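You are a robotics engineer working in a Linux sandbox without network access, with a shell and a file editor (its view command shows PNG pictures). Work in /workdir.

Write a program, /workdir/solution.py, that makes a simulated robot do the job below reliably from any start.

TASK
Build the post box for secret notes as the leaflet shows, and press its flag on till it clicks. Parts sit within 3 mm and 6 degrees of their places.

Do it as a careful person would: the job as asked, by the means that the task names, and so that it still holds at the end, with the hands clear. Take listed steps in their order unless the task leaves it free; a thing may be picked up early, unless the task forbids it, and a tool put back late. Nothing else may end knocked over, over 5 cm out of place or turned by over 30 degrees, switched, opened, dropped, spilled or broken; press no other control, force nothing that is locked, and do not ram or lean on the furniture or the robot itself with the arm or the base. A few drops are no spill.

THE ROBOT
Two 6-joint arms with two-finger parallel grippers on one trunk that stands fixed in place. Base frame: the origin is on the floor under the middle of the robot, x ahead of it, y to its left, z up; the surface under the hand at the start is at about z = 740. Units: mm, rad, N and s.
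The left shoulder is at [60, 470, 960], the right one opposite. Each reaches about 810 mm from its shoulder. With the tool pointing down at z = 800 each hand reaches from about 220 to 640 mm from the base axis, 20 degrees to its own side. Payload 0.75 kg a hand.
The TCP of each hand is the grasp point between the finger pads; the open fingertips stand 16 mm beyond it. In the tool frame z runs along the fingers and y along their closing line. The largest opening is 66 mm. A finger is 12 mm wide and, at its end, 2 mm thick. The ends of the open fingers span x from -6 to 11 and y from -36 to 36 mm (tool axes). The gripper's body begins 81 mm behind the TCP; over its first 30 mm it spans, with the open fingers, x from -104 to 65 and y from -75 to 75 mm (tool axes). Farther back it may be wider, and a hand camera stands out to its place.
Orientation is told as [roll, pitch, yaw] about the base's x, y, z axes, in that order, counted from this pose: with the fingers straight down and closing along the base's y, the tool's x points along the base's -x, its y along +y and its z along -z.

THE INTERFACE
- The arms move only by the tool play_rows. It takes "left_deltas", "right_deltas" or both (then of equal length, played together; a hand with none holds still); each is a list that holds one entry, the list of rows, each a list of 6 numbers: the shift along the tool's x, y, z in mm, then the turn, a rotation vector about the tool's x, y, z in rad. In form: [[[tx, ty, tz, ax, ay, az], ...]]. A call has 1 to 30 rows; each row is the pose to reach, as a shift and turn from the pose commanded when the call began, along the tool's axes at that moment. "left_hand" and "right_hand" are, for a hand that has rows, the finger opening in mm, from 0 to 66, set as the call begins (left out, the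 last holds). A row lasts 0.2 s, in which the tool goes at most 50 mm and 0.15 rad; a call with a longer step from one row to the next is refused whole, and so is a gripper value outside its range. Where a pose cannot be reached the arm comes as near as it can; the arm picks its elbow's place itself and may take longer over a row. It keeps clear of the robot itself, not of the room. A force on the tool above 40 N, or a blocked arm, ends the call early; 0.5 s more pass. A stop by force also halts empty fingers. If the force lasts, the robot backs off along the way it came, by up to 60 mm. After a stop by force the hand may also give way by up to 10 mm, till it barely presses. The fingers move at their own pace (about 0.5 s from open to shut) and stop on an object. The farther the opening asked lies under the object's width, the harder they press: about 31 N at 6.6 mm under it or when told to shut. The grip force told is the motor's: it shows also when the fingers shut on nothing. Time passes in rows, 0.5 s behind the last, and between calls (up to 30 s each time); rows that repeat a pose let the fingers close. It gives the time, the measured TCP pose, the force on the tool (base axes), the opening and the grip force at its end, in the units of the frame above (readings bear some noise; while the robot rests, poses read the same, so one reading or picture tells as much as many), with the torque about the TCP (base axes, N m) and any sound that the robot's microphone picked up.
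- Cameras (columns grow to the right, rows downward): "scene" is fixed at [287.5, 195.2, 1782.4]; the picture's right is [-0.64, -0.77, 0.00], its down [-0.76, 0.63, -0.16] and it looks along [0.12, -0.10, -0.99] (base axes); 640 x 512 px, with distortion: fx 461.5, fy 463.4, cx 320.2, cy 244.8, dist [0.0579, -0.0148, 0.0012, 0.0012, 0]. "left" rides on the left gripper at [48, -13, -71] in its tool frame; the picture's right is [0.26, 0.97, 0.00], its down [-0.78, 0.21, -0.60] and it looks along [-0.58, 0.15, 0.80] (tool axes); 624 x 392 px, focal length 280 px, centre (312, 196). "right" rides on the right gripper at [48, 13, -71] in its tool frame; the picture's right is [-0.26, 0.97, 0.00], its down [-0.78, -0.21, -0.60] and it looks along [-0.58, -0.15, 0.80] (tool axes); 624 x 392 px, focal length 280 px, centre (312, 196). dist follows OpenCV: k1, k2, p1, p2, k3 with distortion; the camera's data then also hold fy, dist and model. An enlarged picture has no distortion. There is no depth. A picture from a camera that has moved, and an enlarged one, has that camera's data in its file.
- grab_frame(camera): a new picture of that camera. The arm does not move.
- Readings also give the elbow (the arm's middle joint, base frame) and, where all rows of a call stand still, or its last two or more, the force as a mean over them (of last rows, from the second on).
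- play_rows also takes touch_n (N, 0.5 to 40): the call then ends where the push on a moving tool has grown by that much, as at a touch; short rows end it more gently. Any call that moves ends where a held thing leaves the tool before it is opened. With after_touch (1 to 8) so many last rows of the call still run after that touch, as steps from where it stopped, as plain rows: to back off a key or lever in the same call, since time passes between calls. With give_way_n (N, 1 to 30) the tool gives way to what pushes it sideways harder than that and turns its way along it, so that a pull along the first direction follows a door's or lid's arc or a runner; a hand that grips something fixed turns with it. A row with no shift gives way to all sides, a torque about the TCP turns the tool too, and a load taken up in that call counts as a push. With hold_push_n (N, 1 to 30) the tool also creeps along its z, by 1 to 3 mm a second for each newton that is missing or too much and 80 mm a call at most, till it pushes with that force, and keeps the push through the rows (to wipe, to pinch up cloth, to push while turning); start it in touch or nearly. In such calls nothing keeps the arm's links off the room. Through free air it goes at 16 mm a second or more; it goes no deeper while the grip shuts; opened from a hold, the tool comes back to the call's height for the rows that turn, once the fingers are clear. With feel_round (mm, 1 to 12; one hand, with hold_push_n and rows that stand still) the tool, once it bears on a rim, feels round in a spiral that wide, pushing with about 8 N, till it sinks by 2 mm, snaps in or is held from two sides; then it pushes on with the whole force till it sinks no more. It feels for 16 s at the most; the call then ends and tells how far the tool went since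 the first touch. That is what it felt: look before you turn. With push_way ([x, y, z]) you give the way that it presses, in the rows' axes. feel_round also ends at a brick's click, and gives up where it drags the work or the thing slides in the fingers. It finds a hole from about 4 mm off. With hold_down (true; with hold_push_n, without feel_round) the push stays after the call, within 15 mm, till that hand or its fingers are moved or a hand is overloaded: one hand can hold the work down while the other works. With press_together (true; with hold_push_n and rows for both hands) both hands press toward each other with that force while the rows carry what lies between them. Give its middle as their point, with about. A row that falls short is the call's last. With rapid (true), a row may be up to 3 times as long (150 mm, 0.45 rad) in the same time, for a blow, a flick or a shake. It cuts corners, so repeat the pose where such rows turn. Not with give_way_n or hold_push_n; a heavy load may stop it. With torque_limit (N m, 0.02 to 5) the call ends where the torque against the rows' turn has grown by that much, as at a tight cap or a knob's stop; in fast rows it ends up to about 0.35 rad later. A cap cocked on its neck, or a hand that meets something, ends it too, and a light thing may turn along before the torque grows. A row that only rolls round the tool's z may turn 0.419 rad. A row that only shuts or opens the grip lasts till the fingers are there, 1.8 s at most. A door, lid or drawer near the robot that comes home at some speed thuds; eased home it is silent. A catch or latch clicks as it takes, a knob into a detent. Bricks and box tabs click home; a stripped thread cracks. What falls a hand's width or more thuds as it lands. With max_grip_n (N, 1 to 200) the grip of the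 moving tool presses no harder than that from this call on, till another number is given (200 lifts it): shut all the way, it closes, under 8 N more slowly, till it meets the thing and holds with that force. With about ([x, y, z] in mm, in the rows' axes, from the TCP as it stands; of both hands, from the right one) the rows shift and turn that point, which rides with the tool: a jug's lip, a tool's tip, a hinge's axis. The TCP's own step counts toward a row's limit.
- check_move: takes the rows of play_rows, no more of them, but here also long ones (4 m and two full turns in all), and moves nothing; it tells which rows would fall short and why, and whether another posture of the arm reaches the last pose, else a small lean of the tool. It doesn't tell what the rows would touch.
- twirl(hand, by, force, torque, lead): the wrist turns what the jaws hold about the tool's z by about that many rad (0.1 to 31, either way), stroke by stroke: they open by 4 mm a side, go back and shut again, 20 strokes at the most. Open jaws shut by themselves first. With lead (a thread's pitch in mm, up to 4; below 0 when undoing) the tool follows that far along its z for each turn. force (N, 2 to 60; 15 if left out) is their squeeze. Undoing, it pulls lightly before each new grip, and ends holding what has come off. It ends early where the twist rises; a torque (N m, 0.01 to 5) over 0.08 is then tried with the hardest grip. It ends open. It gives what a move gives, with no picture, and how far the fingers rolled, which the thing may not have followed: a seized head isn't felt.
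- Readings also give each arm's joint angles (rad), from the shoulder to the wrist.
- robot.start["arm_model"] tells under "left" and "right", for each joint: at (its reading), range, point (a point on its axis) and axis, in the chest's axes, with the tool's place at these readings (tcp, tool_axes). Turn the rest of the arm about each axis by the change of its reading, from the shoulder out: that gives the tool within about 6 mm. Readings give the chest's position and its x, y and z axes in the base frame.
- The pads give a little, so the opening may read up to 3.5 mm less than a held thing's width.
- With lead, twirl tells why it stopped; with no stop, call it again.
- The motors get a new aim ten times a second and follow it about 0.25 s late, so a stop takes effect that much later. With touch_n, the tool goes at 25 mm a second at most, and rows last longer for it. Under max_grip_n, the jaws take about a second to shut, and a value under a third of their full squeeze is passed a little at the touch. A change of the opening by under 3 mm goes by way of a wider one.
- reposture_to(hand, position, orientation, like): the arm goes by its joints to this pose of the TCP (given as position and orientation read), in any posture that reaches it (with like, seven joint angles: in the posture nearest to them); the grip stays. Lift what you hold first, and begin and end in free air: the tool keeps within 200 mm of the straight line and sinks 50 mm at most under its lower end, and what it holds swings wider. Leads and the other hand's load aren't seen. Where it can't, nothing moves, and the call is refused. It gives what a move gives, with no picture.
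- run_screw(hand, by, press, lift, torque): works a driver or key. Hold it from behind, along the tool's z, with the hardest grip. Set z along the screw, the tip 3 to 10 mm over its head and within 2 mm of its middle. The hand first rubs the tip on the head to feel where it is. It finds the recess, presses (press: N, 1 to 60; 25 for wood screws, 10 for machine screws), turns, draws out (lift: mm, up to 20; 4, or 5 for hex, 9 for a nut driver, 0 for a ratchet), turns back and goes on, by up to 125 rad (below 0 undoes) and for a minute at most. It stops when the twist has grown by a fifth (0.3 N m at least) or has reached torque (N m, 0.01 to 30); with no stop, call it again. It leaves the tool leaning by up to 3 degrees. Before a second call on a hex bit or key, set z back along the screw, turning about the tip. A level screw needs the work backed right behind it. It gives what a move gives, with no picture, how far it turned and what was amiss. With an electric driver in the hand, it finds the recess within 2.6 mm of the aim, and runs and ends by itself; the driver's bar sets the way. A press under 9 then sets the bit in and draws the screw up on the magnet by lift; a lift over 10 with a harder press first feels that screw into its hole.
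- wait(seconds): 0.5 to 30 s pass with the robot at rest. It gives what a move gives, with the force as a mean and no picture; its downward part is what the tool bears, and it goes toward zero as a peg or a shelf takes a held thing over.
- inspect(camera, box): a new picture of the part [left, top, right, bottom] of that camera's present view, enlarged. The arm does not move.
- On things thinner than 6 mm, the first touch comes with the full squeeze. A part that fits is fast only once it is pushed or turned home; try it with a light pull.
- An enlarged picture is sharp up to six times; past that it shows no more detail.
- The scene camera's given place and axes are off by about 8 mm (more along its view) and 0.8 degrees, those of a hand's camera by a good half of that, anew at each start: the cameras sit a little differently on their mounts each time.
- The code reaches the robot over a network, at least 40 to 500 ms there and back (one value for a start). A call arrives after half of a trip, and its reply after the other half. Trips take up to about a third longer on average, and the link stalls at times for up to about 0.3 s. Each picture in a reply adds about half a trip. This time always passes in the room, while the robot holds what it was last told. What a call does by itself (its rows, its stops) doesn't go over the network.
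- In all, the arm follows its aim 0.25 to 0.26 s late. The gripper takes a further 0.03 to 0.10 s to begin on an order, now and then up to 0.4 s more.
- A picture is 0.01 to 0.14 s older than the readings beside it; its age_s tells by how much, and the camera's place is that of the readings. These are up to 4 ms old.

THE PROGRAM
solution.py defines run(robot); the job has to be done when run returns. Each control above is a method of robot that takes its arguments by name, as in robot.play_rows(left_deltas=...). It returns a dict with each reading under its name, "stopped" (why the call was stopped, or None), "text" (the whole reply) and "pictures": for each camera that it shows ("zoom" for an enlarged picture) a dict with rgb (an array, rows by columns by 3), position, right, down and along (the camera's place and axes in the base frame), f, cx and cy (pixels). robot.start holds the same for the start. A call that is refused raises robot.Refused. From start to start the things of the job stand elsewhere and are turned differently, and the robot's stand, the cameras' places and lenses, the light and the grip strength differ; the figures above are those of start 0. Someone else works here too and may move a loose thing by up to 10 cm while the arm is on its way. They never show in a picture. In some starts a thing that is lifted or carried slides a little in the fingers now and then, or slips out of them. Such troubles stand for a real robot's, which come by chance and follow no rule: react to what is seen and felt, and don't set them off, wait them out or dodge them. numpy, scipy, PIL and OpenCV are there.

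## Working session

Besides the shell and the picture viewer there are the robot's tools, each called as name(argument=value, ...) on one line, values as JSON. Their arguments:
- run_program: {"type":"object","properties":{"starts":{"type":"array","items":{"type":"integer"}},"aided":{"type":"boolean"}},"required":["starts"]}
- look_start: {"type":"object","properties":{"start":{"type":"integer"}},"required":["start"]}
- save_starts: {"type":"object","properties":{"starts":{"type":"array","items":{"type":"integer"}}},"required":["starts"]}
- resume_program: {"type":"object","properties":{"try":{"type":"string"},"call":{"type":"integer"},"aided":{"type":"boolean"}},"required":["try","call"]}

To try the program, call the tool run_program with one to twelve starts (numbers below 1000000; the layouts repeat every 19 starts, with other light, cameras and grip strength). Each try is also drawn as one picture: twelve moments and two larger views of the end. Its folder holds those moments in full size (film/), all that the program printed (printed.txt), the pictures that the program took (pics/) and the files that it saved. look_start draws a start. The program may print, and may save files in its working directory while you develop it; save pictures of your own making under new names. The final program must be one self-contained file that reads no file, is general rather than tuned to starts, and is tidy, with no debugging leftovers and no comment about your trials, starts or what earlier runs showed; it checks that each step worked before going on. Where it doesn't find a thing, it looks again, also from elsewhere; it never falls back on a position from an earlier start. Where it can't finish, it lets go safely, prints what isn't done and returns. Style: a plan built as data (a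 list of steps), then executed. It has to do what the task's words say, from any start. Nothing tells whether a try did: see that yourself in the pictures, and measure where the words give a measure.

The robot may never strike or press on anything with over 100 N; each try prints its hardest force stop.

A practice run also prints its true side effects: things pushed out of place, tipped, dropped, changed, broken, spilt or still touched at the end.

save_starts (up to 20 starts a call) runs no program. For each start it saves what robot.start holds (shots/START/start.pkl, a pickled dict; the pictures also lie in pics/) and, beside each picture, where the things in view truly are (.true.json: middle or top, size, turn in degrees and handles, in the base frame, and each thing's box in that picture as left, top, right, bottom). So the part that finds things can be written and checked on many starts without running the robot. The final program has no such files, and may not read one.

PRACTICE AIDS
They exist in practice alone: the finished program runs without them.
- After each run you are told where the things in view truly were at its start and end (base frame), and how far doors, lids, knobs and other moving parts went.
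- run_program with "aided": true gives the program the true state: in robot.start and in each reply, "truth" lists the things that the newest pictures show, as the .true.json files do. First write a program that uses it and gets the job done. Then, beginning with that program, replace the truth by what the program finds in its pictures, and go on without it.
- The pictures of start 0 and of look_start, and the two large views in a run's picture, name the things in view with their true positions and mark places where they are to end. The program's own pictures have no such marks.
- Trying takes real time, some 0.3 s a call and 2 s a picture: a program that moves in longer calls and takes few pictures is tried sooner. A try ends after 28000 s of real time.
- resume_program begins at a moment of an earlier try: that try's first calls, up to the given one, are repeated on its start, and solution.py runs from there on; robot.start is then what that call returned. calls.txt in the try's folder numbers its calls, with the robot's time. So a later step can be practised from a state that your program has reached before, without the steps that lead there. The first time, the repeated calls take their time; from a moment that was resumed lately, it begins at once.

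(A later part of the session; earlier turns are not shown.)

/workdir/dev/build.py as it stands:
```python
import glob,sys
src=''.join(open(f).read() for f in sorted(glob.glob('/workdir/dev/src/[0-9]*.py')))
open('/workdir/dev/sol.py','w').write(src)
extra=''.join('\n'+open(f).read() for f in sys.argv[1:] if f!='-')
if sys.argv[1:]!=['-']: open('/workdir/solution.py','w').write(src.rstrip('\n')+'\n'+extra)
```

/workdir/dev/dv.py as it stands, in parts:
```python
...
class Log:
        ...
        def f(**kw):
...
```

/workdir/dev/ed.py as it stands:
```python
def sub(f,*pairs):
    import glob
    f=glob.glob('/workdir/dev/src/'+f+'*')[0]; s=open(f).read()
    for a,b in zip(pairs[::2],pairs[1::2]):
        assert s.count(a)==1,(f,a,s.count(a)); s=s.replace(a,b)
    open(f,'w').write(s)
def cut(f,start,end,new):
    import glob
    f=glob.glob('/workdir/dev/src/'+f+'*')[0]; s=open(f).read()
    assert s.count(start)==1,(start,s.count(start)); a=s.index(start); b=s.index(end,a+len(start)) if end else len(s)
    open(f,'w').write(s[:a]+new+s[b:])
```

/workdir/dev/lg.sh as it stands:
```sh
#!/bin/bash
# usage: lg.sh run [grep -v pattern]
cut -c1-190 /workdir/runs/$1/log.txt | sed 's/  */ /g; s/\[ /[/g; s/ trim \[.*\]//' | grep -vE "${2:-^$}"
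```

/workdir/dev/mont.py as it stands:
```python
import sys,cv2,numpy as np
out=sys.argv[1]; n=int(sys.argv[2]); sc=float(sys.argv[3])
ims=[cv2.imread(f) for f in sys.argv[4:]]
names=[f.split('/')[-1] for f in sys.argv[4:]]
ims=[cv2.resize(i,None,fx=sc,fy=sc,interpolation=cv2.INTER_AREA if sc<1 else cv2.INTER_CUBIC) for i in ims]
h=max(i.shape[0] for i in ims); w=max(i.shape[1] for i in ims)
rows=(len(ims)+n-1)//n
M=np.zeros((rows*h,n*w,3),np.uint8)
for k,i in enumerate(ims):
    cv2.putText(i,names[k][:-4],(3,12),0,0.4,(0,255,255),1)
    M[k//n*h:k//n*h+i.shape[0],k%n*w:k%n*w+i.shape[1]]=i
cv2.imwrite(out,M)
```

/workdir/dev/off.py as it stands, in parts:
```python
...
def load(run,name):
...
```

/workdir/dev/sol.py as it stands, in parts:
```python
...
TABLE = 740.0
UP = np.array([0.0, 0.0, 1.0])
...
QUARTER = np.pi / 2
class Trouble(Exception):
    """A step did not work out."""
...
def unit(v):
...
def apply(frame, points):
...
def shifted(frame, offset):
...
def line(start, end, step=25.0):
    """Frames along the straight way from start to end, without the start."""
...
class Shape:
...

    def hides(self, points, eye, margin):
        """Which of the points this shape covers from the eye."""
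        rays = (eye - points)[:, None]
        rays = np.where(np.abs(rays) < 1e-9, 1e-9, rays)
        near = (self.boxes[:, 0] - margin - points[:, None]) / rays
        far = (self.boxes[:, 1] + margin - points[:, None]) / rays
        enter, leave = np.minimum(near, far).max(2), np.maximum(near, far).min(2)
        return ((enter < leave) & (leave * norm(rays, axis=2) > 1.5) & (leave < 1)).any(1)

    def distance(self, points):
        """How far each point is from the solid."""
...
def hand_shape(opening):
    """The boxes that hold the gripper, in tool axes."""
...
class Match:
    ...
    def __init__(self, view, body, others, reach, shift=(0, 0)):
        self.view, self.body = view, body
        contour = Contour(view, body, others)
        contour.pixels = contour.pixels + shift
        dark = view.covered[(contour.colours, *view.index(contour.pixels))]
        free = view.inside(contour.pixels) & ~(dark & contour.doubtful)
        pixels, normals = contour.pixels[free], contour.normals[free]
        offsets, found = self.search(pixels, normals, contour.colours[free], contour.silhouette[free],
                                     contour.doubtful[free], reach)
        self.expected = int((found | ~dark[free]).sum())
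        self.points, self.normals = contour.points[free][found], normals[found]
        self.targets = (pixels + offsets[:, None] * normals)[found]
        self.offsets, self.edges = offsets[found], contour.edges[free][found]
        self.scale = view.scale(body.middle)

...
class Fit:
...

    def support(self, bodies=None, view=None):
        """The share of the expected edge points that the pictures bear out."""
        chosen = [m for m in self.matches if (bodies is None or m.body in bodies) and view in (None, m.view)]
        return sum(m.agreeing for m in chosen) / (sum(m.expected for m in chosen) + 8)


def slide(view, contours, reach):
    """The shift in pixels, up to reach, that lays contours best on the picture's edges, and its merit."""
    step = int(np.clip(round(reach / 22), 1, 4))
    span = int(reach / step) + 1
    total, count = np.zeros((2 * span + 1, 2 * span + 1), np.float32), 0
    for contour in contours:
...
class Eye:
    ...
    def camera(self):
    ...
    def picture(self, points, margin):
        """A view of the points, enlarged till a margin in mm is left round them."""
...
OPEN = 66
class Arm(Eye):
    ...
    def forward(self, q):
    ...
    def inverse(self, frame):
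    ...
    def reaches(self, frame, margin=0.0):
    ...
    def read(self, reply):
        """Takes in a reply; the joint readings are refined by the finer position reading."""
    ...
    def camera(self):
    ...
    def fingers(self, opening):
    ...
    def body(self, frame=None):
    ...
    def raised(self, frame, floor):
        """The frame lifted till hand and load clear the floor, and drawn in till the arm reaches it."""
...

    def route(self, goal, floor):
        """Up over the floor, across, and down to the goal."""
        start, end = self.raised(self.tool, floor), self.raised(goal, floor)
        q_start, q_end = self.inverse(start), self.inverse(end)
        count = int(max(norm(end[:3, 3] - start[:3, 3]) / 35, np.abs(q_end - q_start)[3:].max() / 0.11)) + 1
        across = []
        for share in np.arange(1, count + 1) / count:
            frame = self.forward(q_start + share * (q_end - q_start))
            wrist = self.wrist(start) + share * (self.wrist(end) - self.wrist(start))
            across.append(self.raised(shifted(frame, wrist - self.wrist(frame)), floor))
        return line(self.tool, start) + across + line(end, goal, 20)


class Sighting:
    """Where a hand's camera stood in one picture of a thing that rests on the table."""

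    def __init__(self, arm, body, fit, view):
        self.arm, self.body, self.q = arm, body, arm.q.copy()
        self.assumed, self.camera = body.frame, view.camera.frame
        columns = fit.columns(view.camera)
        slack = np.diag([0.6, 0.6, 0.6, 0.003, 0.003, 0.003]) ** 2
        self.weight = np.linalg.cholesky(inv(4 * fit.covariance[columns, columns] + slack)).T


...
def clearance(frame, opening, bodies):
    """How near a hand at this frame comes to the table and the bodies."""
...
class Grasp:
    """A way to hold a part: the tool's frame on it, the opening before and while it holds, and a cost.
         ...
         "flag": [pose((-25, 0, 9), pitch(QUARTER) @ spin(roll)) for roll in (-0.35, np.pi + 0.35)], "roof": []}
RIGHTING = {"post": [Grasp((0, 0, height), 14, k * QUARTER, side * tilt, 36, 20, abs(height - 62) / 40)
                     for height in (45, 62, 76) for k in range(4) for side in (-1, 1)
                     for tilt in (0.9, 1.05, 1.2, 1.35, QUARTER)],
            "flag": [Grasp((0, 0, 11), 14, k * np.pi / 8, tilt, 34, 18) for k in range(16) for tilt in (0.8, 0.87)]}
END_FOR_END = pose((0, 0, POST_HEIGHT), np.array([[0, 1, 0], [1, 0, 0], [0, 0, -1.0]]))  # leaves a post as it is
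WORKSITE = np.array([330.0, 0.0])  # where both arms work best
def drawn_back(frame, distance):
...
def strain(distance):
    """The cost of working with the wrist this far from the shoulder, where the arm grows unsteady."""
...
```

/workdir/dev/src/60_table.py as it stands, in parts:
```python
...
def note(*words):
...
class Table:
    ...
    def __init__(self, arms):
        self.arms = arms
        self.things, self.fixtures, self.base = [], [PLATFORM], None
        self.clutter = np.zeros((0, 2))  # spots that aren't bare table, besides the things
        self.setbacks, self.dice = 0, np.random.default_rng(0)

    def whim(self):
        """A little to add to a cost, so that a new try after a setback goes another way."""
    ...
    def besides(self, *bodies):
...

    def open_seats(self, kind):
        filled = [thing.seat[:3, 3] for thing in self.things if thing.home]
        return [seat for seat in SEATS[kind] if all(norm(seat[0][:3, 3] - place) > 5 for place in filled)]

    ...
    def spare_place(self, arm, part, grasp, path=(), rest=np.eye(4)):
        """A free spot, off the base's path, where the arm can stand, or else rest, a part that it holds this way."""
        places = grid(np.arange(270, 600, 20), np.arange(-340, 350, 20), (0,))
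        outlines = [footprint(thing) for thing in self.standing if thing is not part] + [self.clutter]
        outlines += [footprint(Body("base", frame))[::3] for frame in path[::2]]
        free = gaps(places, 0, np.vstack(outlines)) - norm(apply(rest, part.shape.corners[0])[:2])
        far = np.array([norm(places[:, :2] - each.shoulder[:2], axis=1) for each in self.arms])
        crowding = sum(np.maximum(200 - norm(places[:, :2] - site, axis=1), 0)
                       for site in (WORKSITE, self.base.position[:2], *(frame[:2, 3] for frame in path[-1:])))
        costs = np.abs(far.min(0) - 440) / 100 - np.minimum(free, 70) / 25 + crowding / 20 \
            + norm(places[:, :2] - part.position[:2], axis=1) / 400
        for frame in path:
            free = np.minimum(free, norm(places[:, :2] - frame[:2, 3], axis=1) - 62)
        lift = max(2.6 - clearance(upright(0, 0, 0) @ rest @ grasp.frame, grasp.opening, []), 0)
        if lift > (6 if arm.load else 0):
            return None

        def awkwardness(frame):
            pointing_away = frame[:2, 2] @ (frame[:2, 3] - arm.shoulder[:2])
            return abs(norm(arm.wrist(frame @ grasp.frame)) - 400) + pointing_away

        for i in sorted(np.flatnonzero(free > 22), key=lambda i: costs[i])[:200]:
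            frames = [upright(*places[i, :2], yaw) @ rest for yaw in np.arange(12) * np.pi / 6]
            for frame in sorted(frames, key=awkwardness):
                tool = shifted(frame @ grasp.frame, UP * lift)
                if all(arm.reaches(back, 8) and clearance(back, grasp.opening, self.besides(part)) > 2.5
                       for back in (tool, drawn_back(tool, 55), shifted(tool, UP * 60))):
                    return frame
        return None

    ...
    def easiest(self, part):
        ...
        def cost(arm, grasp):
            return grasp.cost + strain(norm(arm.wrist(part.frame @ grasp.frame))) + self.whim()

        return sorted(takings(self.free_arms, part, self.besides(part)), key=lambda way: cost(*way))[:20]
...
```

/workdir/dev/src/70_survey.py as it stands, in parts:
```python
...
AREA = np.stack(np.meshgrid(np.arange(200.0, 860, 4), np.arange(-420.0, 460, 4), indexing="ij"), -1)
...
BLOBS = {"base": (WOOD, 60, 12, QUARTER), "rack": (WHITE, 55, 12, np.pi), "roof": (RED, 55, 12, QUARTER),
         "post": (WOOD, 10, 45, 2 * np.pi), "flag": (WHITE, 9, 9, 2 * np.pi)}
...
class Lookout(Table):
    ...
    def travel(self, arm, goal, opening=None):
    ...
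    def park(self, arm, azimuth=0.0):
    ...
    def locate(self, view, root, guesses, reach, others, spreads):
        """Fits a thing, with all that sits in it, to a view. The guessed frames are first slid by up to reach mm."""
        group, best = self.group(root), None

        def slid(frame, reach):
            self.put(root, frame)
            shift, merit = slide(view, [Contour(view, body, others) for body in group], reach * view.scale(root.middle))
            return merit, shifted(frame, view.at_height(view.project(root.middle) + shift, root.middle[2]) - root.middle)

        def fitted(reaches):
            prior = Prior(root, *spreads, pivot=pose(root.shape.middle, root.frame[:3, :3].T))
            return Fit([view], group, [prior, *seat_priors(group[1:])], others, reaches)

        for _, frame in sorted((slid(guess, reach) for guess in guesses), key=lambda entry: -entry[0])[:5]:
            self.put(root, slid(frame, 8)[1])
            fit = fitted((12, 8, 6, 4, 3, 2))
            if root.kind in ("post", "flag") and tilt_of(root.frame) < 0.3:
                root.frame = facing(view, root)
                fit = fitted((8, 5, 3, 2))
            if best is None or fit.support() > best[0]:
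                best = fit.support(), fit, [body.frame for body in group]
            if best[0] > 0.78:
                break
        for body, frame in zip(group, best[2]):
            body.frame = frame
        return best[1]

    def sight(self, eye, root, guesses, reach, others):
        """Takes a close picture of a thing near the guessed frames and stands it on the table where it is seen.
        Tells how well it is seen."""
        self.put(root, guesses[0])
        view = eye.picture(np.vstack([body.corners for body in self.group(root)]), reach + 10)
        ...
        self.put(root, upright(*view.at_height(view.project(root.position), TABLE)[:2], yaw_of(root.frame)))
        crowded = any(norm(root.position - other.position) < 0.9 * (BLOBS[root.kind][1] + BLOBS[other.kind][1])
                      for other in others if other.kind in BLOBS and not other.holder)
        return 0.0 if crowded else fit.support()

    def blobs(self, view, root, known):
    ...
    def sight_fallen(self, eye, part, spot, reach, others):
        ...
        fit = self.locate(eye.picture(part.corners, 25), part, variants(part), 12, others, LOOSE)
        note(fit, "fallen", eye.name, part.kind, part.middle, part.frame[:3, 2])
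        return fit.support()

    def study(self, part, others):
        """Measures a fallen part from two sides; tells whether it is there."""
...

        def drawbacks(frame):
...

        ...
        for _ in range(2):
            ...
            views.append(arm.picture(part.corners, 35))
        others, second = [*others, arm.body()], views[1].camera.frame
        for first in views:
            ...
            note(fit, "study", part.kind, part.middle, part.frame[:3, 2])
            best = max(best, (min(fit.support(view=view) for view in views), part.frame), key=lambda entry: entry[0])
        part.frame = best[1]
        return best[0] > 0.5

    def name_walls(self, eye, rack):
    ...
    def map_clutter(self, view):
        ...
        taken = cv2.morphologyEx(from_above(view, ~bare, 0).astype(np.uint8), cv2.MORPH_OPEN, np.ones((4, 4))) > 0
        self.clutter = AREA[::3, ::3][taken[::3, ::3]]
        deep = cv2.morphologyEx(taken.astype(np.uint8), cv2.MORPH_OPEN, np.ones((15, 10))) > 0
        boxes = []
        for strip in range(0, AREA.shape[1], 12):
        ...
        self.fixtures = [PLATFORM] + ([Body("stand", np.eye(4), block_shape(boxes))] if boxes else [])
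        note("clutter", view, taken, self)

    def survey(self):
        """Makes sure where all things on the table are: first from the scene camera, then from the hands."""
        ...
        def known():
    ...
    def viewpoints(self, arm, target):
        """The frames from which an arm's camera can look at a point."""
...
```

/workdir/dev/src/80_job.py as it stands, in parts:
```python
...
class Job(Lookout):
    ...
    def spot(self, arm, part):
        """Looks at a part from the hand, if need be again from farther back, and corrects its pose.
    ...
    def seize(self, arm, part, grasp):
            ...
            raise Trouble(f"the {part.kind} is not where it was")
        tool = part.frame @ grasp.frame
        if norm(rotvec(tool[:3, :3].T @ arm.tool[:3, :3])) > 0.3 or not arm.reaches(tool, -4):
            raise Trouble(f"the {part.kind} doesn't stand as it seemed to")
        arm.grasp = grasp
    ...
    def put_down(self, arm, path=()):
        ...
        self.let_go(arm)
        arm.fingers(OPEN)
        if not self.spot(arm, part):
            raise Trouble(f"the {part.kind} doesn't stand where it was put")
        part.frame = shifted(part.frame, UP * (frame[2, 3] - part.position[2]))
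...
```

View /workdir/dev/m0.png

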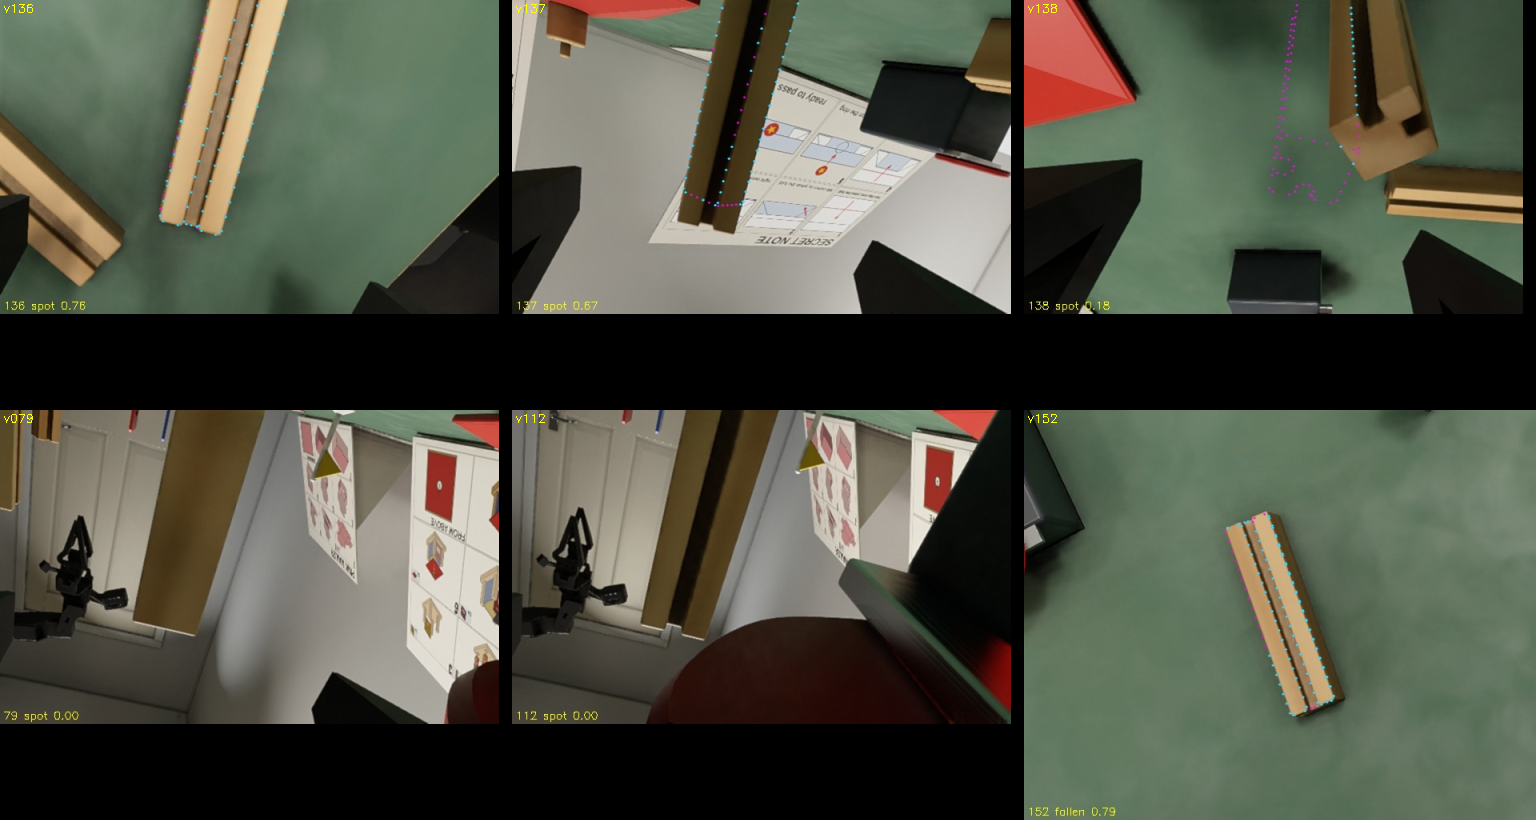

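```bash
cd /workdir; dev/lg.sh 038_start147 "sink|gauge|clutter| put |ready|tried" | sed -n '/DROP post \[426/,$p' | cut -c1-130 | grep -vE "sight 0.[0-4]|scene (rack|roof|flag)" | awk 'NR<16 || (NR>44 && NR<58)'; echo; dev/lg.sh 038_start149 "sink|gauge|sight|clutter| put |ready|tried" | sed -n '/DROP post \[319/,$p' | cut -c1-130 | awk 'NR<30'
```

```text
DROP post [426.56 -13.8 859.73] 8 12
 call 153 play_rows heard: thud
stand the first post in the base: the post slipped out of the fingers
 158 366 v043 sight 0.84 scene base [380.98 -54.8 739.41] -90.4
 161 366 v046 sight 0.90 scene post [415.66 123.2 736.4 ] -3.4
 162 366 v047 sight 0.94 scene post [492.84 -340.68 740.33] -0.4
 163 366 v048 sight 0.86 scene post [549.67 98.01 737.47] -114.5
 166 366 v050 sight 0.66 scene post [288.09 -27.44 740.02] -0.6
 170 366 v054 sight 0.80 scene post [289.7 124.89 739.97] -0.6
 170 366 build left post 0.96 [415.34 123.95 740. ] [-42. 42. 6.] [0. 0. 62.] 19.0
 172 389 v056 spot 0.88 0.88 [415.49 123.88 738.89] -0.0
 176 396 l down [0.3 0.04 1.02 -0.34 -0.21 -0.05] F [1.3 -1.2 1.3] w 35.8
 177 398 l closed [-0.8 0.47 0.56 -0.05 0.23 -0.19] F [-4.1 2.5 1.5] w 19.2
DROP post [416.36 62.23 859.44] 27 41
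 call 180 play_rows heard: thud
 294 652 r closed [0.96 -0.08 -0.99 -0.03 -0.06 -0.38] F [-1.6 -5.3 0.4] w 0.1
stand the second post in the base: the fingers missed the post
 298 661 v084 sight 0.85 scene base [381.73 -54.24 739.26] -90.7
 301 661 v087 sight 0.79 scene post [412.48 197.83 739.96] -89.7
 302 661 v088 sight 0.85 scene post [289.54 109.81 740.01] -0.6
 303 661 v089 sight 0.85 scene post [549.7 97.97 737.32] -114.5
 305 661 build right post 0.26 [289.53 109.81 740. ] [-42. -42. 6.] [0. 0. 62.] 10.0
 307 677 v092 spot 0.22 0.22 [279.03 98.44 740.39] -4.9
 309 680 v093 spot 0.55 0.55 [277.95 107.13 740.12] -0.1
 317 691 r down [-0.7 0.32 -0.56 0.11 -0.08 0.01] F [-2. -3.5 -0.6] w 36.1
 318 692 r closed [-0.22 -0.19 -0.15 -0.03 -0.09 -0.01] F [-0.2 -3.3 -1.4] w 0.0
stand the second post in the base: the fingers missed the post
 322 702 v094 sight 0.85 scene base [381.72 -54.22 739.29] 89.3

DROP post [319.38 -23.35 856.66] 12 18
 call 249 play_rows heard: thud
 call 250 play_rows heard: thud, thud
stand the third post in the base: the post slipped out of the fingers
 266 520 v075 fallen 0.63 scene post [309.74 -90.49 795.07] [1. -0.01 -0.06]
 268 520 v076 fallen 0.59 scene post [235.84 -145.73 770.02] [-0.02 0.98 -0.2 ]
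 270 520 v077 fallen 0.44 scene post [795.79 120.8 801.25] [-0.06 -0.24 0.97]
 272 520 v078 fallen 0.66 scene post [413.98 -377.31 770.09] [-0.98 0.12 0.18]
 274 520 v079 fallen 0.42 scene post [736.47 -187.39 754.97] [0.96 -0.01 0.28]
 276 520 v080 fallen 0.25 scene post [705.86 -3.97 766.96] [-0.13 0.99 -0.01]
 281 562 v082 study 0.21 post [442.34 -372.97 773.95] [-0.99 0.09 -0.05]
 281 562 v083 study 0.33 post [444.66 -381.92 748.64] [-0.99 0.11 -0.01]
 288 576 v086 fallen 0.57 left post [377.81 -71.9 765.03] [0.13 0.89 -0.45]
 290 576 v087 fallen 0.62 left post [240.55 113.4 769.88] [0.05 -0.98 0.2 ]
 292 576 v088 fallen 0.32 left post [680.77 117.9 830.71] [0.14 0.06 0.99]
 303 600 v094 fallen 0.72 right post [312.55 -86.65 773.97] [0.99 0.02 -0.17]
 305 600 v095 fallen 0.50 right post [750.14 -191.83 763.96] [0.65 -0.04 0.76]
 307 600 v096 fallen 0.48 right post [287.79 -96.68 820.65] [-1. -0. 0.1]
 309 600 v097 fallen 0.53 right post [706.14 -188.62 783.5 ] [0.97 -0.07 0.23]
 311 600 v098 fallen 0.34 right post [725.08 -154.27 802.18] [0.17 0.98 -0.07]
 313 600 v099 fallen 0.31 right post [767.85 -157.59 775.86] [-0.21 -0.97 0.08]
 319 643 v100 study 0.38 post [334.04 -79.64 764.28] [1. -0.01 -0. ]
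 319 643 v101 study 0.53 post [336.05 -81.63 757.05] [1. -0.01 0. ]
 324 655 v102 fallen 0.69 left post [378.29 -110.42 767.56] [-0.17 0.96 -0.21]
 329 671 v103 study 0.40 post [368.39 -72.32 775.57] [-0.04 0.84 -0.53]
 329 671 v104 study 0.62 post [365.49 -44.33 777.93] [-0.05 0.94 0.35]
 336 677 v108 fallen 0.87 right post [285.37 8.55 794.65] [0. -0.02 1. ]
 342 704 v109 study 0.94 post [284.77 10.54 791.18] [0. -0. 1.]
 342 704 v110 study 0.94 post [284.77 10.54 791.18] [0. -0. 1.]
```

```bash
cd /workdir/runs/038_start147; python /workdir/dev/mont.py /workdir/dev/m0.png 4 0.75 v050.jpg v054.jpg v055.jpg v093.jpg $(ls ../038_start149/v*.jpg | tail -30 | head -0) ../038_start142/v0{40,41}.jpg; /workdir/dev/lg.sh 038_start149 "sink|gauge|sight|clutter| put |ready|tried|fallen" | sed -n '/DROP post \[500/,$p' | cut -c1-130 | head -14;  /workdir/dev/lg.sh 038_start143 "sink|gauge|sight|clutter| put |ready|tried" | sed -n '/DROP flag/,$p' | cut -c1-130 | head -14
```

```text
DROP post [500.49 234.67 837.72] 3 16
stand the fourth post in the base: the post slipped out of the fingers
 429 882 v130 study 0.87 post [513.68 305.3 751.09] [0.07 1. -0.01]
 429 882 v131 study 0.88 post [513.68 305.45 751.32] [0.07 1. -0. ]
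 429 882 foot [466.19 175.76 861.97] [510.74 260.4 751.34] [516.62 350.21 750.83]
 429 882 righting left post [0. 0. 62.] 52.0
 432 895 v132 spot 0.83 0.83 [510.82 260.8 752.22] 0.1
 435 901 l down [5.96 12.16 12.31 0.27 -0.51 1.67] F [-12. 4.1 22.8] w 36.0
stand the fourth post in the base: the fingers met something at the post
 455 940 v144 study 0.91 post [513.9 306.52 752.5 ] [-0.06 -1. -0.01]
 455 940 v145 study 0.91 post [513.9 306.52 752.52] [-0.07 -1. -0.01]
 455 940 foot [510.82 260.8 752.22] [510.98 261.61 752.27] [516.82 351.42 752.73]
 455 940 righting left post [0. 0. 76.] 52.0
 458 953 v146 spot 0.80 0.8 [511.08 260.7 751.41] 0.1
DROP flag [395.5 182.09 857.99] 21 32
 call 79 play_rows heard: thud
stand the first post in the base: the flag slipped out of the fingers
 98 196 v036 fallen 0.46 scene flag [287.22 191.57 774.04] [-0.15 -0.1 0.98]
 100 196 v037 fallen 0.23 scene flag [368.81 -34.86 788.72] [-0.16 -0.35 0.92]
 102 196 v038 fallen 0.82 scene flag [311.12 199.2 772.01] [0.95 0.31 -0. ]
 107 237 v040 study 0.79 flag [314.98 200.28 748.78] [0.95 0.31 0.01]
 107 237 v041 study 0.79 flag [314.99 200.26 748.73] [0.95 0.31 0.01]
 107 237 slide left [556.42 124.21 0.1 ] [331.5 74.25 0.3 ] [-57.15 43.5 16. ] 0.02
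 110 256 v042 spot 0.91 0.91 [556.84 121.68 739.14] -0.2
 118 279 l down [0.53 0.42 2.03 -0.33 -0.04 -0.02] F [-0.5 1.1 5.3] w 19.6
 119 281 l closed [1.05 0.42 1.82 -0.44 -0.12 0.01] F [-0.5 1.4 5.3] w 9.1
 124 306 l slid [-0.6 -2.05 0.84 -0.38 -0.23 -0.16] F [-1.4 2.1 1. ] w 9.4
 128 313 v043 spot 0.91 0.91 [332.1 71.44 739.89] -0.4
```

View /workdir/dev/m0.png

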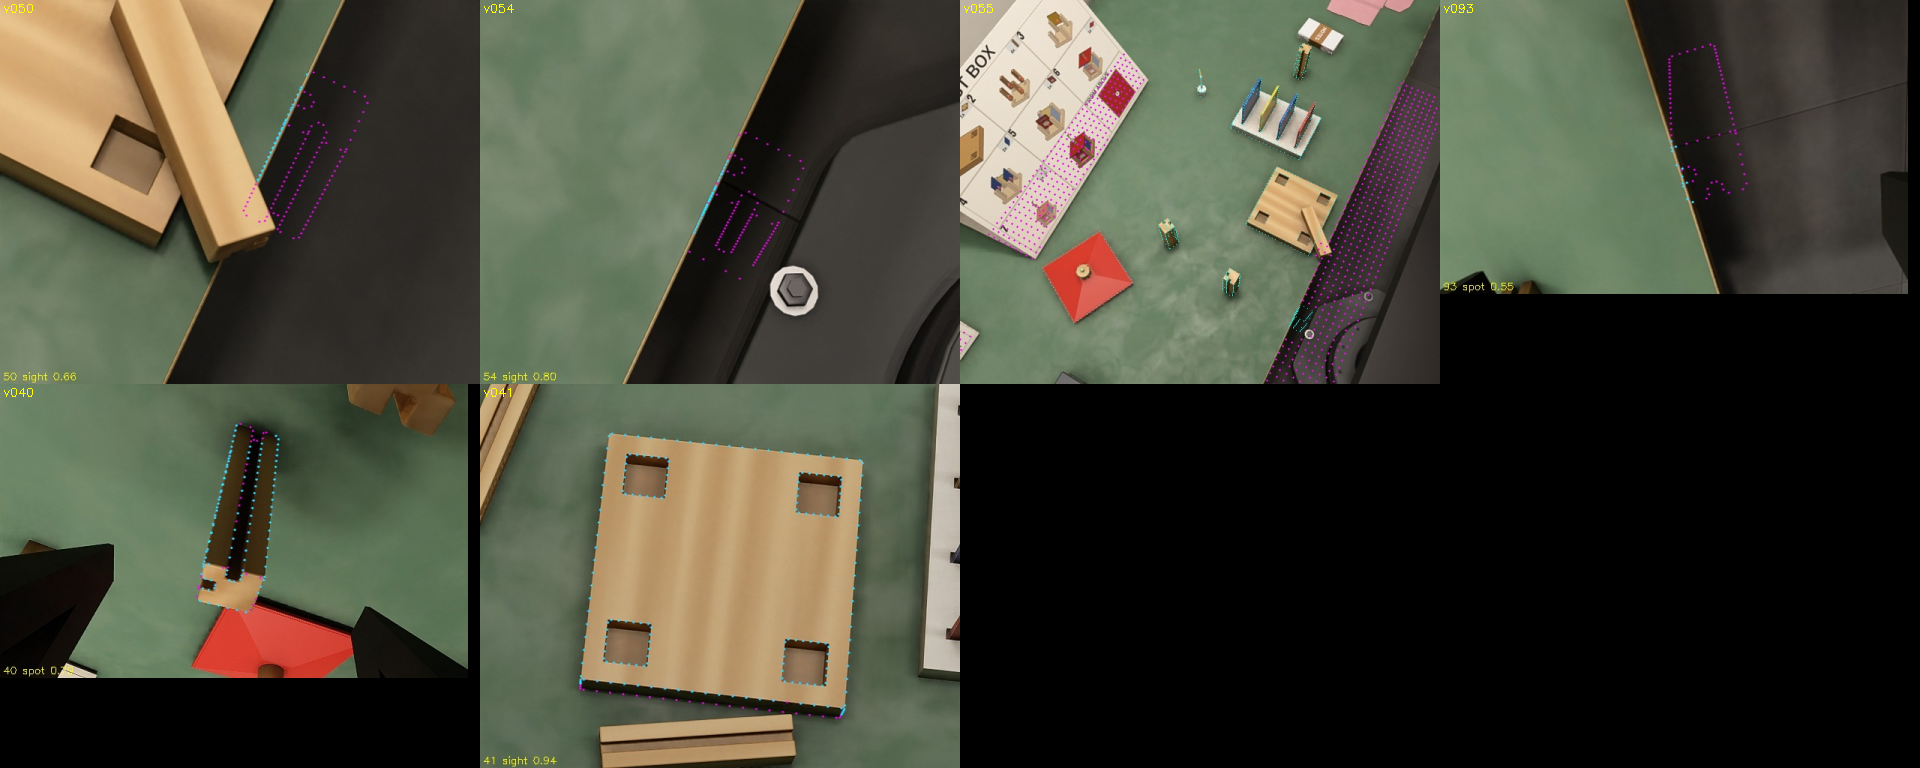

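```bash
cd /workdir/dev; python - <<'E'
from ed import *
# strict support
sub('30','''        self.expected = int((found | ~dark[free]).sum())
''','''        self.expected, self.all = int((found | ~dark[free]).sum()), len(dark)
''','''    def support(self, bodies=None, view=None):
        """The share of the expected edge points that the pictures bear out."""
        chosen = [m for m in self.matches if (bodies is None or m.body in bodies) and view in (None, m.view)]
        return sum(m.agreeing for m in chosen) / (sum(m.expected for m in chosen) + 8)
''','''    def support(self, bodies=None, view=None):
        """The share of the expected edge points that the pictures bear out.
        Points in the dark or out of the picture are excused, but no more than two thirds of all."""
        chosen = [m for m in self.matches if (bodies is None or m.body in bodies) and view in (None, m.view)]
        return sum(m.agreeing for m in chosen) / (sum(m.expected for m in chosen) + 8)
''')
sub('30','''        """The share of the expected edge points that the pictures bear out.
        Points in the dark or out of the picture are excused, but no more than two thirds of all."""
''','''        """The share of the expected edge points that the pictures bear out."""
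''','''(sum(m.expected for m in chosen) + 8)
''','''(sum(m.expected for m in chosen) + 8)

    @property
    def evidence(self):
        """Like the support, but edges in the dark or beyond the picture are only partly excused."""
        expected, everything = sum(m.expected for m in self.matches), sum(m.all for m in self.matches)
        return sum(m.agreeing for m in self.matches) / (max(expected, 0.8 * everything) + 8)
''')
sub('20','''    def hides(self, points, eye, margin):
        back = inv(self.frame)
''','''    def overlaps(self, others):
        """Whether it would take up the same room as one of the others."""
        core = apply(self.frame, self.shape.middle + 0.6 * (self.shape.sparse - self.shape.middle))
        return any((other.shape.distance(apply(inv(other.frame), core)) == 0).mean() > 0.25 for other in others)

    def hides(self, points, eye, margin):
        back = inv(self.frame)
''')
sub('70','''        crowded = any(norm(root.position - other.position) < 0.9 * (BLOBS[root.kind][1] + BLOBS[other.kind][1])
                      for other in others if other.kind in BLOBS and not other.holder)
        return 0.0 if crowded else fit.support()
''','''        crowded = any(norm(root.position - other.position) < 0.9 * (BLOBS[root.kind][1] + BLOBS[other.kind][1])
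                      for other in others if other.kind in BLOBS and not other.holder)
        return 0.0 if crowded else fit.evidence
''','''part.middle, part.frame[:3, 2])
        return fit.support()
''','''part.middle, part.frame[:3, 2])
        return fit.evidence
''','''            if best is None or fit.support() > best[0]:
                best = fit.support(), fit, [body.frame for body in group]
''','''            if best is None or fit.evidence > best[0]:
                best = fit.evidence, fit, [body.frame for body in group]
''')
cut('70','    def study(self, part, others):','        others, second =','''    def look_at(self, arm, part, others, earlier=()):
        """Brings a hand's camera to where it has a good view of a part, unlike the earlier views."""
        points = apply(part.frame, part.shape.sparse)

        def drawbacks(frame):
            eye = (frame @ arm.mount)[:3, 3]
            alike = sum(unit(eye - part.middle) @ unit(view.camera.position - part.middle) for view in earlier)
            hidden = np.any([other.hides(points, eye, 0) for other in others], 0).mean()
            return 3 * hidden + 2 * alike + norm(eye - part.middle) / 400 - unit(eye - part.middle)[2] + self.whim() / 2

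        self.park(arm.partner)
        self.travel(arm, min(self.viewpoints(arm, part.middle), key=drawbacks), OPEN)

    def study(self, part, others):
        """Measures a fallen part from two sides; tells whether it is there."""
        arm, views, best = min(self.free_arms, key=lambda arm: norm(part.middle - arm.shoulder)), [], (0.0, part.frame)
        for _ in range(2):
            self.look_at(arm, part, others, views)
            views.append(arm.picture(part.corners, 35))
''')
sub('70','''        part.frame = best[1]
        return best[0] > 0.5
''','''        part.frame = best[1]
        return best[0] > 0.55 and not part.overlaps(others)
''','''            best = max(best, (min(fit.support(view=view) for view in views), part.frame), key=lambda entry: entry[0])
''','''            merit = min(fit.evidence, *(fit.support(view=view) + 0.05 for view in views))
            best = max(best, (merit, part.frame), key=lambda entry: entry[0])
''','''part.middle, part.frame[:3, 2])
        return fit.evidence
''','''part.middle, part.frame[:3, 2])
        return 0.0 if part.overlaps(others) else fit.evidence
''','''        self.clutter = AREA[::3, ::3][taken[::3, ::3]]
''','''        self.clutter = AREA[::3, ::3][taken[::3, ::3]]
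        self.edge = AREA[np.argmax(taken.mean(1) < 0.5), 0, 0]
''','note("clutter", view, taken, self)','note("clutter", view, taken, self)\n        note("edge", self.edge)')
sub('80','''        arm.fingers(OPEN)
        if not self.spot(arm, part):
            raise Trouble(f"the {part.kind} doesn't stand where''','''        self.look_at(arm, part, self.besides(part))
        if not self.spot(arm, part):
            raise Trouble(f"the {part.kind} doesn't stand where''')
sub('60','''        self.clutter = np.zeros((0, 2))  # spots that aren't bare table, besides the things
''','''        self.clutter = np.zeros((0, 2))  # spots that aren't bare table, besides the things
        self.edge = 0.0  # where the table begins
''','''    def open_seats(self, kind):''','''    def near_clutter(self, frame, opening):
        """Whether a hand at this frame comes low over something on the table whose height isn't known."""
        corners, spots = apply(frame, hand_shape(opening).points), self.clutter[self.clutter[:, 0] > self.edge + 12]
        return bool((norm(corners[corners[:, 2] < TABLE + 60, None, :2] - spots, axis=2) < 22).any())

    def open_seats(self, kind):''','''                if all(arm.reaches(back, 8) and clearance(back, grasp.opening, self.besides(part)) > 2.5
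                       for back in (tool, drawn_back(tool, 55), shifted(tool, UP * 60))):
''','''                if all(arm.reaches(back, 8) and not self.near_clutter(back, grasp.opening)
                       and clearance(back, grasp.opening, self.besides(part)) > 2.5
                       for back in (tool, drawn_back(tool, 55), shifted(tool, UP * 60))):
''','''            return grasp.cost + strain(norm(arm.wrist(part.frame @ grasp.frame))) + self.whim()
''','''            tool = part.frame @ grasp.frame
            return grasp.cost + strain(norm(arm.wrist(tool))) + 6 * self.near_clutter(tool, grasp.opening) + self.whim()
''')
sub('50','''RIGHTING = {"post": [Grasp((0, 0, height), 14, k * QUARTER, side * tilt, 36, 20, abs(height - 62) / 40)
                     for height in (45, 62, 76) for k in range(4) for side in (-1, 1)
                     for tilt in (0.9, 1.05, 1.2, 1.35, QUARTER)],
            "flag": [Grasp((0, 0, 11), 14, k * np.pi / 8, tilt, 34, 18) for k in range(16) for tilt in (0.8, 0.87)]}
''','''RIGHTING = {"post": [Grasp((0, 0, height), 14, k * QUARTER, side * tilt, opening, 20, abs(height - 62) / 40 + 9 - opening / 4)
                     for height in (14, 45, 62, 76) for k in range(4) for side in (-1, 1) for opening in (36, 27)
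                     for tilt in (0.9, 1.05, 1.2, 1.35, QUARTER)],
            "flag": [Grasp((0, 0, 11), 14, k * np.pi / 8, tilt, 34, 18)
                     for k in range(16) for tilt in (0.8, 0.87, QUARTER)]}
''')
cut('40','    def route(self, goal, floor):','\n\nclass Sighting','''    def route(self, goal, floor):
        """Up over the floor, across, and down to the goal; slowly with a load."""
        start, end, pace = self.raised(self.tool, floor), self.raised(goal, floor), 0.3 if self.load else 1.0
        q_start, q_end = self.inverse(start), self.inverse(end)
        count = int(max(norm(end[:3, 3] - start[:3, 3]) / 35, np.abs(q_end - q_start)[3:].max() / 0.11) / pace) + 1
        across = []
        for share in np.arange(1, count + 1) / count:
            frame = self.forward(q_start + share * (q_end - q_start))
            wrist = self.wrist(start) + share * (self.wrist(end) - self.wrist(start))
            across.append(self.raised(shifted(frame, wrist - self.wrist(frame)), floor))
        return line(self.tool, start, 25 * pace) + across + line(end, goal, 20 * pace)
''')
E
python build.py -; cat > /tmp/t8.py <<'E'
# replay the first survey of each run: does the stricter evidence still find everything?
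exec(open('/workdir/dev/off.py').read())
import multiprocessing as mp
def one(f):
    run,n=f.split('/')[-3],f.split('/')[-1][:4]
    J,a,k=load(run,n+'_survey'); out=[]
    for arm in J.arms: arm.move=arm.follow=lambda *a,**k:None
    def nt(*w):
        if isinstance(w[0],Fit) and w[1]=='sight': out.append('%s %.2f/%.2f'%(w[3][:2],w[0].support(),w[0].evidence))
        if w[0]=='edge': out.append('edge %d'%w[1]); raise KeyError
    globals()['note']=nt
    rb=RB[0]; rb.todo=[t for t in rb.todo]
    try: J.survey()
    except Exception as e: out.append(repr(e)[:20])
    return run+' '+' '.join(out)
fs=[sorted(glob.glob(d+'/st/*_survey.pkl'))[1] for d in sorted(glob.glob('/workdir/runs/03[78]*'))]
with mp.Pool(2) as P:
    for r in P.map(one,fs): print(r[:230])
E
python /tmp/t8.py
```

```text
037_start121 ba 0.95/0.95 ra 0.79/0.79 ro 0.74/0.74 po 0.85/0.85 po 0.80/0.80 po 0.93/0.93 po 0.93/0.93 fl 0.69/0.69 edge 248 KeyError()
037_start126 ba 0.94/0.94 ra 0.82/0.82 ro 0.80/0.80 po 0.78/0.78 po 0.80/0.80 po 0.84/0.84 po 0.90/0.90 fl 0.74/0.74 edge 252 KeyError()
037_start127 ba 0.95/0.95 ra 0.80/0.80 ro 0.79/0.79 po 0.79/0.79 po 0.79/0.79 po 0.82/0.70 po 0.92/0.92 fl 0.84/0.84 edge 248 KeyError()
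037_start130 ba 0.53/0.53 ra 0.72/0.72 ro 0.79/0.79 po 0.80/0.80 po 0.82/0.82 po 0.91/0.91 po 0.81/0.81 fl 0.74/0.74 ba 0.96/0.96 edge 252 KeyError()
037_start131 ba 0.88/0.88 ra 0.89/0.89 ro 0.78/0.78 po 0.88/0.88 po 0.92/0.92 po 0.82/0.82 po 0.91/0.91 fl 0.80/0.80 edge 252 KeyError()
037_start133 ba 0.90/0.90 ra 0.73/0.73 ro 0.81/0.81 po 0.90/0.90 po 0.89/0.89 po 0.91/0.91 po 0.83/0.83 fl 0.80/0.80 edge 252 KeyError()
037_start134 ba 0.93/0.93 ra 0.85/0.85 ro 0.80/0.80 po 0.89/0.89 po 0.88/0.88 po 0.89/0.89 po 0.93/0.93 fl 0.71/0.71 edge 248 KeyError()
037_start135 ba 0.88/0.88 ra 0.25/0.25 ro 0.79/0.79 po 0.87/0.87 po 0.90/0.90 po 0.89/0.88 po 0.88/0.82 fl 0.88/0.88 ra 0.81/0.81 edge 200 KeyError()
037_start136 ba 0.96/0.96 ra 0.79/0.79 ro 0.79/0.79 po 0.80/0.80 po 0.80/0.80 po 0.85/0.85 po 0.90/0.90 fl 0.84/0.84 edge 264 KeyError()
037_start137 ba 0.96/0.96 ra 0.77/0.77 ro 0.74/0.74 po 0.89/0.89 po 0.90/0.90 po 0.82/0.82 po 0.80/0.80 fl 0.62/0.62 edge 200 KeyError()
037_start138 ba 0.90/0.90 ra 0.87/0.87 ro 0.83/0.83 po 0.89/0.89 po 0.90/0.90 po 0.90/0.90 po 0.87/0.87 fl 0.75/0.75 edge 356 KeyError()
037_start139 ba 0.96/0.96 ra 0.81/0.81 ro 0.78/0.78 po 0.91/0.91 po 0.82/0.82 po 0.80/0.80 po 0.90/0.90 fl 0.74/0.74 edge 200 KeyError()
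038_start140 ba 0.95/0.95 ra 0.83/0.83 ro 0.78/0.78 po 0.71/0.71 po 0.79/0.79 po 0.84/0.84 po 0.91/0.91 fl 0.79/0.79 edge 252 KeyError()
038_start141 ba 0.85/0.85 ra 0.84/0.84 ro 0.69/0.69 po 0.72/0.72 po 0.88/0.88 po 0.89/0.89 po 0.89/0.89 fl 0.68/0.68 edge 244 KeyError()
038_start142 ba 0.93/0.93 ra 0.88/0.88 ro 0.82/0.82 po 0.89/0.89 po 0.89/0.71 po 0.90/0.90 po 0.90/0.80 fl 0.87/0.87 edge 200 KeyError()
038_start143 ba 0.96/0.96 ra 0.81/0.81 ro 0.78/0.78 po 0.80/0.80 po 0.83/0.83 po 0.83/0.83 po 0.89/0.89 fl 0.75/0.75 edge 244 KeyError()
038_start144 ba 0.96/0.96 ra 0.87/0.87 ro 0.72/0.72 po 0.92/0.92 po 0.87/0.87 po 0.90/0.90 po 0.87/0.87 fl 0.85/0.85 edge 256 KeyError()
038_start145 ba 0.96/0.96 ra 0.82/0.82 ro 0.78/0.78 po 0.79/0.78 po 0.89/0.89 po 0.82/0.82 po 0.87/0.87 fl 0.81/0.81 edge 256 KeyError()
038_start146 ba 0.96/0.96 ra 0.77/0.77 ro 0.73/0.73 po 0.80/0.80 po 0.83/0.83 po 0.94/0.94 po 0.91/0.91 fl 0.78/0.78 edge 252 KeyError()
038_start147 ba 0.87/0.87 ra 0.88/0.88 ro 0.77/0.77 po 0.92/0.92 po 0.89/0.89 po 0.89/0.89 po 0.84/0.84 fl 0.74/0.74 edge 304 KeyError()
038_start148 ba 0.96/0.96 ra 0.84/0.84 ro 0.78/0.78 po 0.79/0.79 po 0.80/0.80 po 0.83/0.83 po 0.89/0.89 fl 0.69/0.69 edge 300 KeyError()
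038_start149 ba 0.94/0.94 ra 0.83/0.83 ro 0.71/0.71 po 0.93/0.93 po 0.92/0.92 po 0.87/0.87 po 0.89/0.89 fl 0.72/0.72 edge 248 KeyError()
```

```bash
cd /workdir; ls; ls dev dev/src; wc -l dev/src/*; cat dev/build.py; ls runs | tail -15
```

```text
a.png
dev
pics
runs
shots
solution.py
start0
dev:
__pycache__
a.png
b.png
build.py
c.png
col.py
d.png
dbg.py
drop.py
drop_posts.py
dv.py
e.png
ed.py
ex0.py
ex1.py
ex2.py
ex3.py
ex4.py
ex5.py
ex6.py
ex7.py
ex8.py
fing.py
fing2.py
fk1.py
fk2.py
lay.py
layouts.pkl
lg.sh
m.py
m0.png
m1.png
m2.png
m3.png
m4.png
meas.py
meas2.py
mont.py
off.py
p.py
pl.py
plot.py
sm.py
sol.py
src
src_035
src_037
vis.py
xl.py

dev/src:
10_geometry.py
20_shapes.py
30_vision.py
40_arm.py
50_plan.py
60_table.py
70_survey.py
80_job.py
90_run.py
   133 dev/src/10_geometry.py
   228 dev/src/20_shapes.py
   306 dev/src/30_vision.py
   256 dev/src/40_arm.py
   145 dev/src/50_plan.py
   232 dev/src/60_table.py
   345 dev/src/70_survey.py
   372 dev/src/80_job.py
    46 dev/src/90_run.py
  2063 total
import glob,sys
src=''.join(open(f).read() for f in sorted(glob.glob('/workdir/dev/src/[0-9]*.py')))
open('/workdir/dev/sol.py','w').write(src)
extra=''.join('\n'+open(f).read() for f in sys.argv[1:] if f!='-')
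if sys.argv[1:]!=['-']: open('/workdir/solution.py','w').write(src.rstrip('\n')+'\n'+extra)
037_start135
037_start136
037_start137
037_start138
037_start139
038_start140
038_start141
038_start142
038_start143
038_start144
038_start145
038_start146
038_start147
038_start148
038_start149
```

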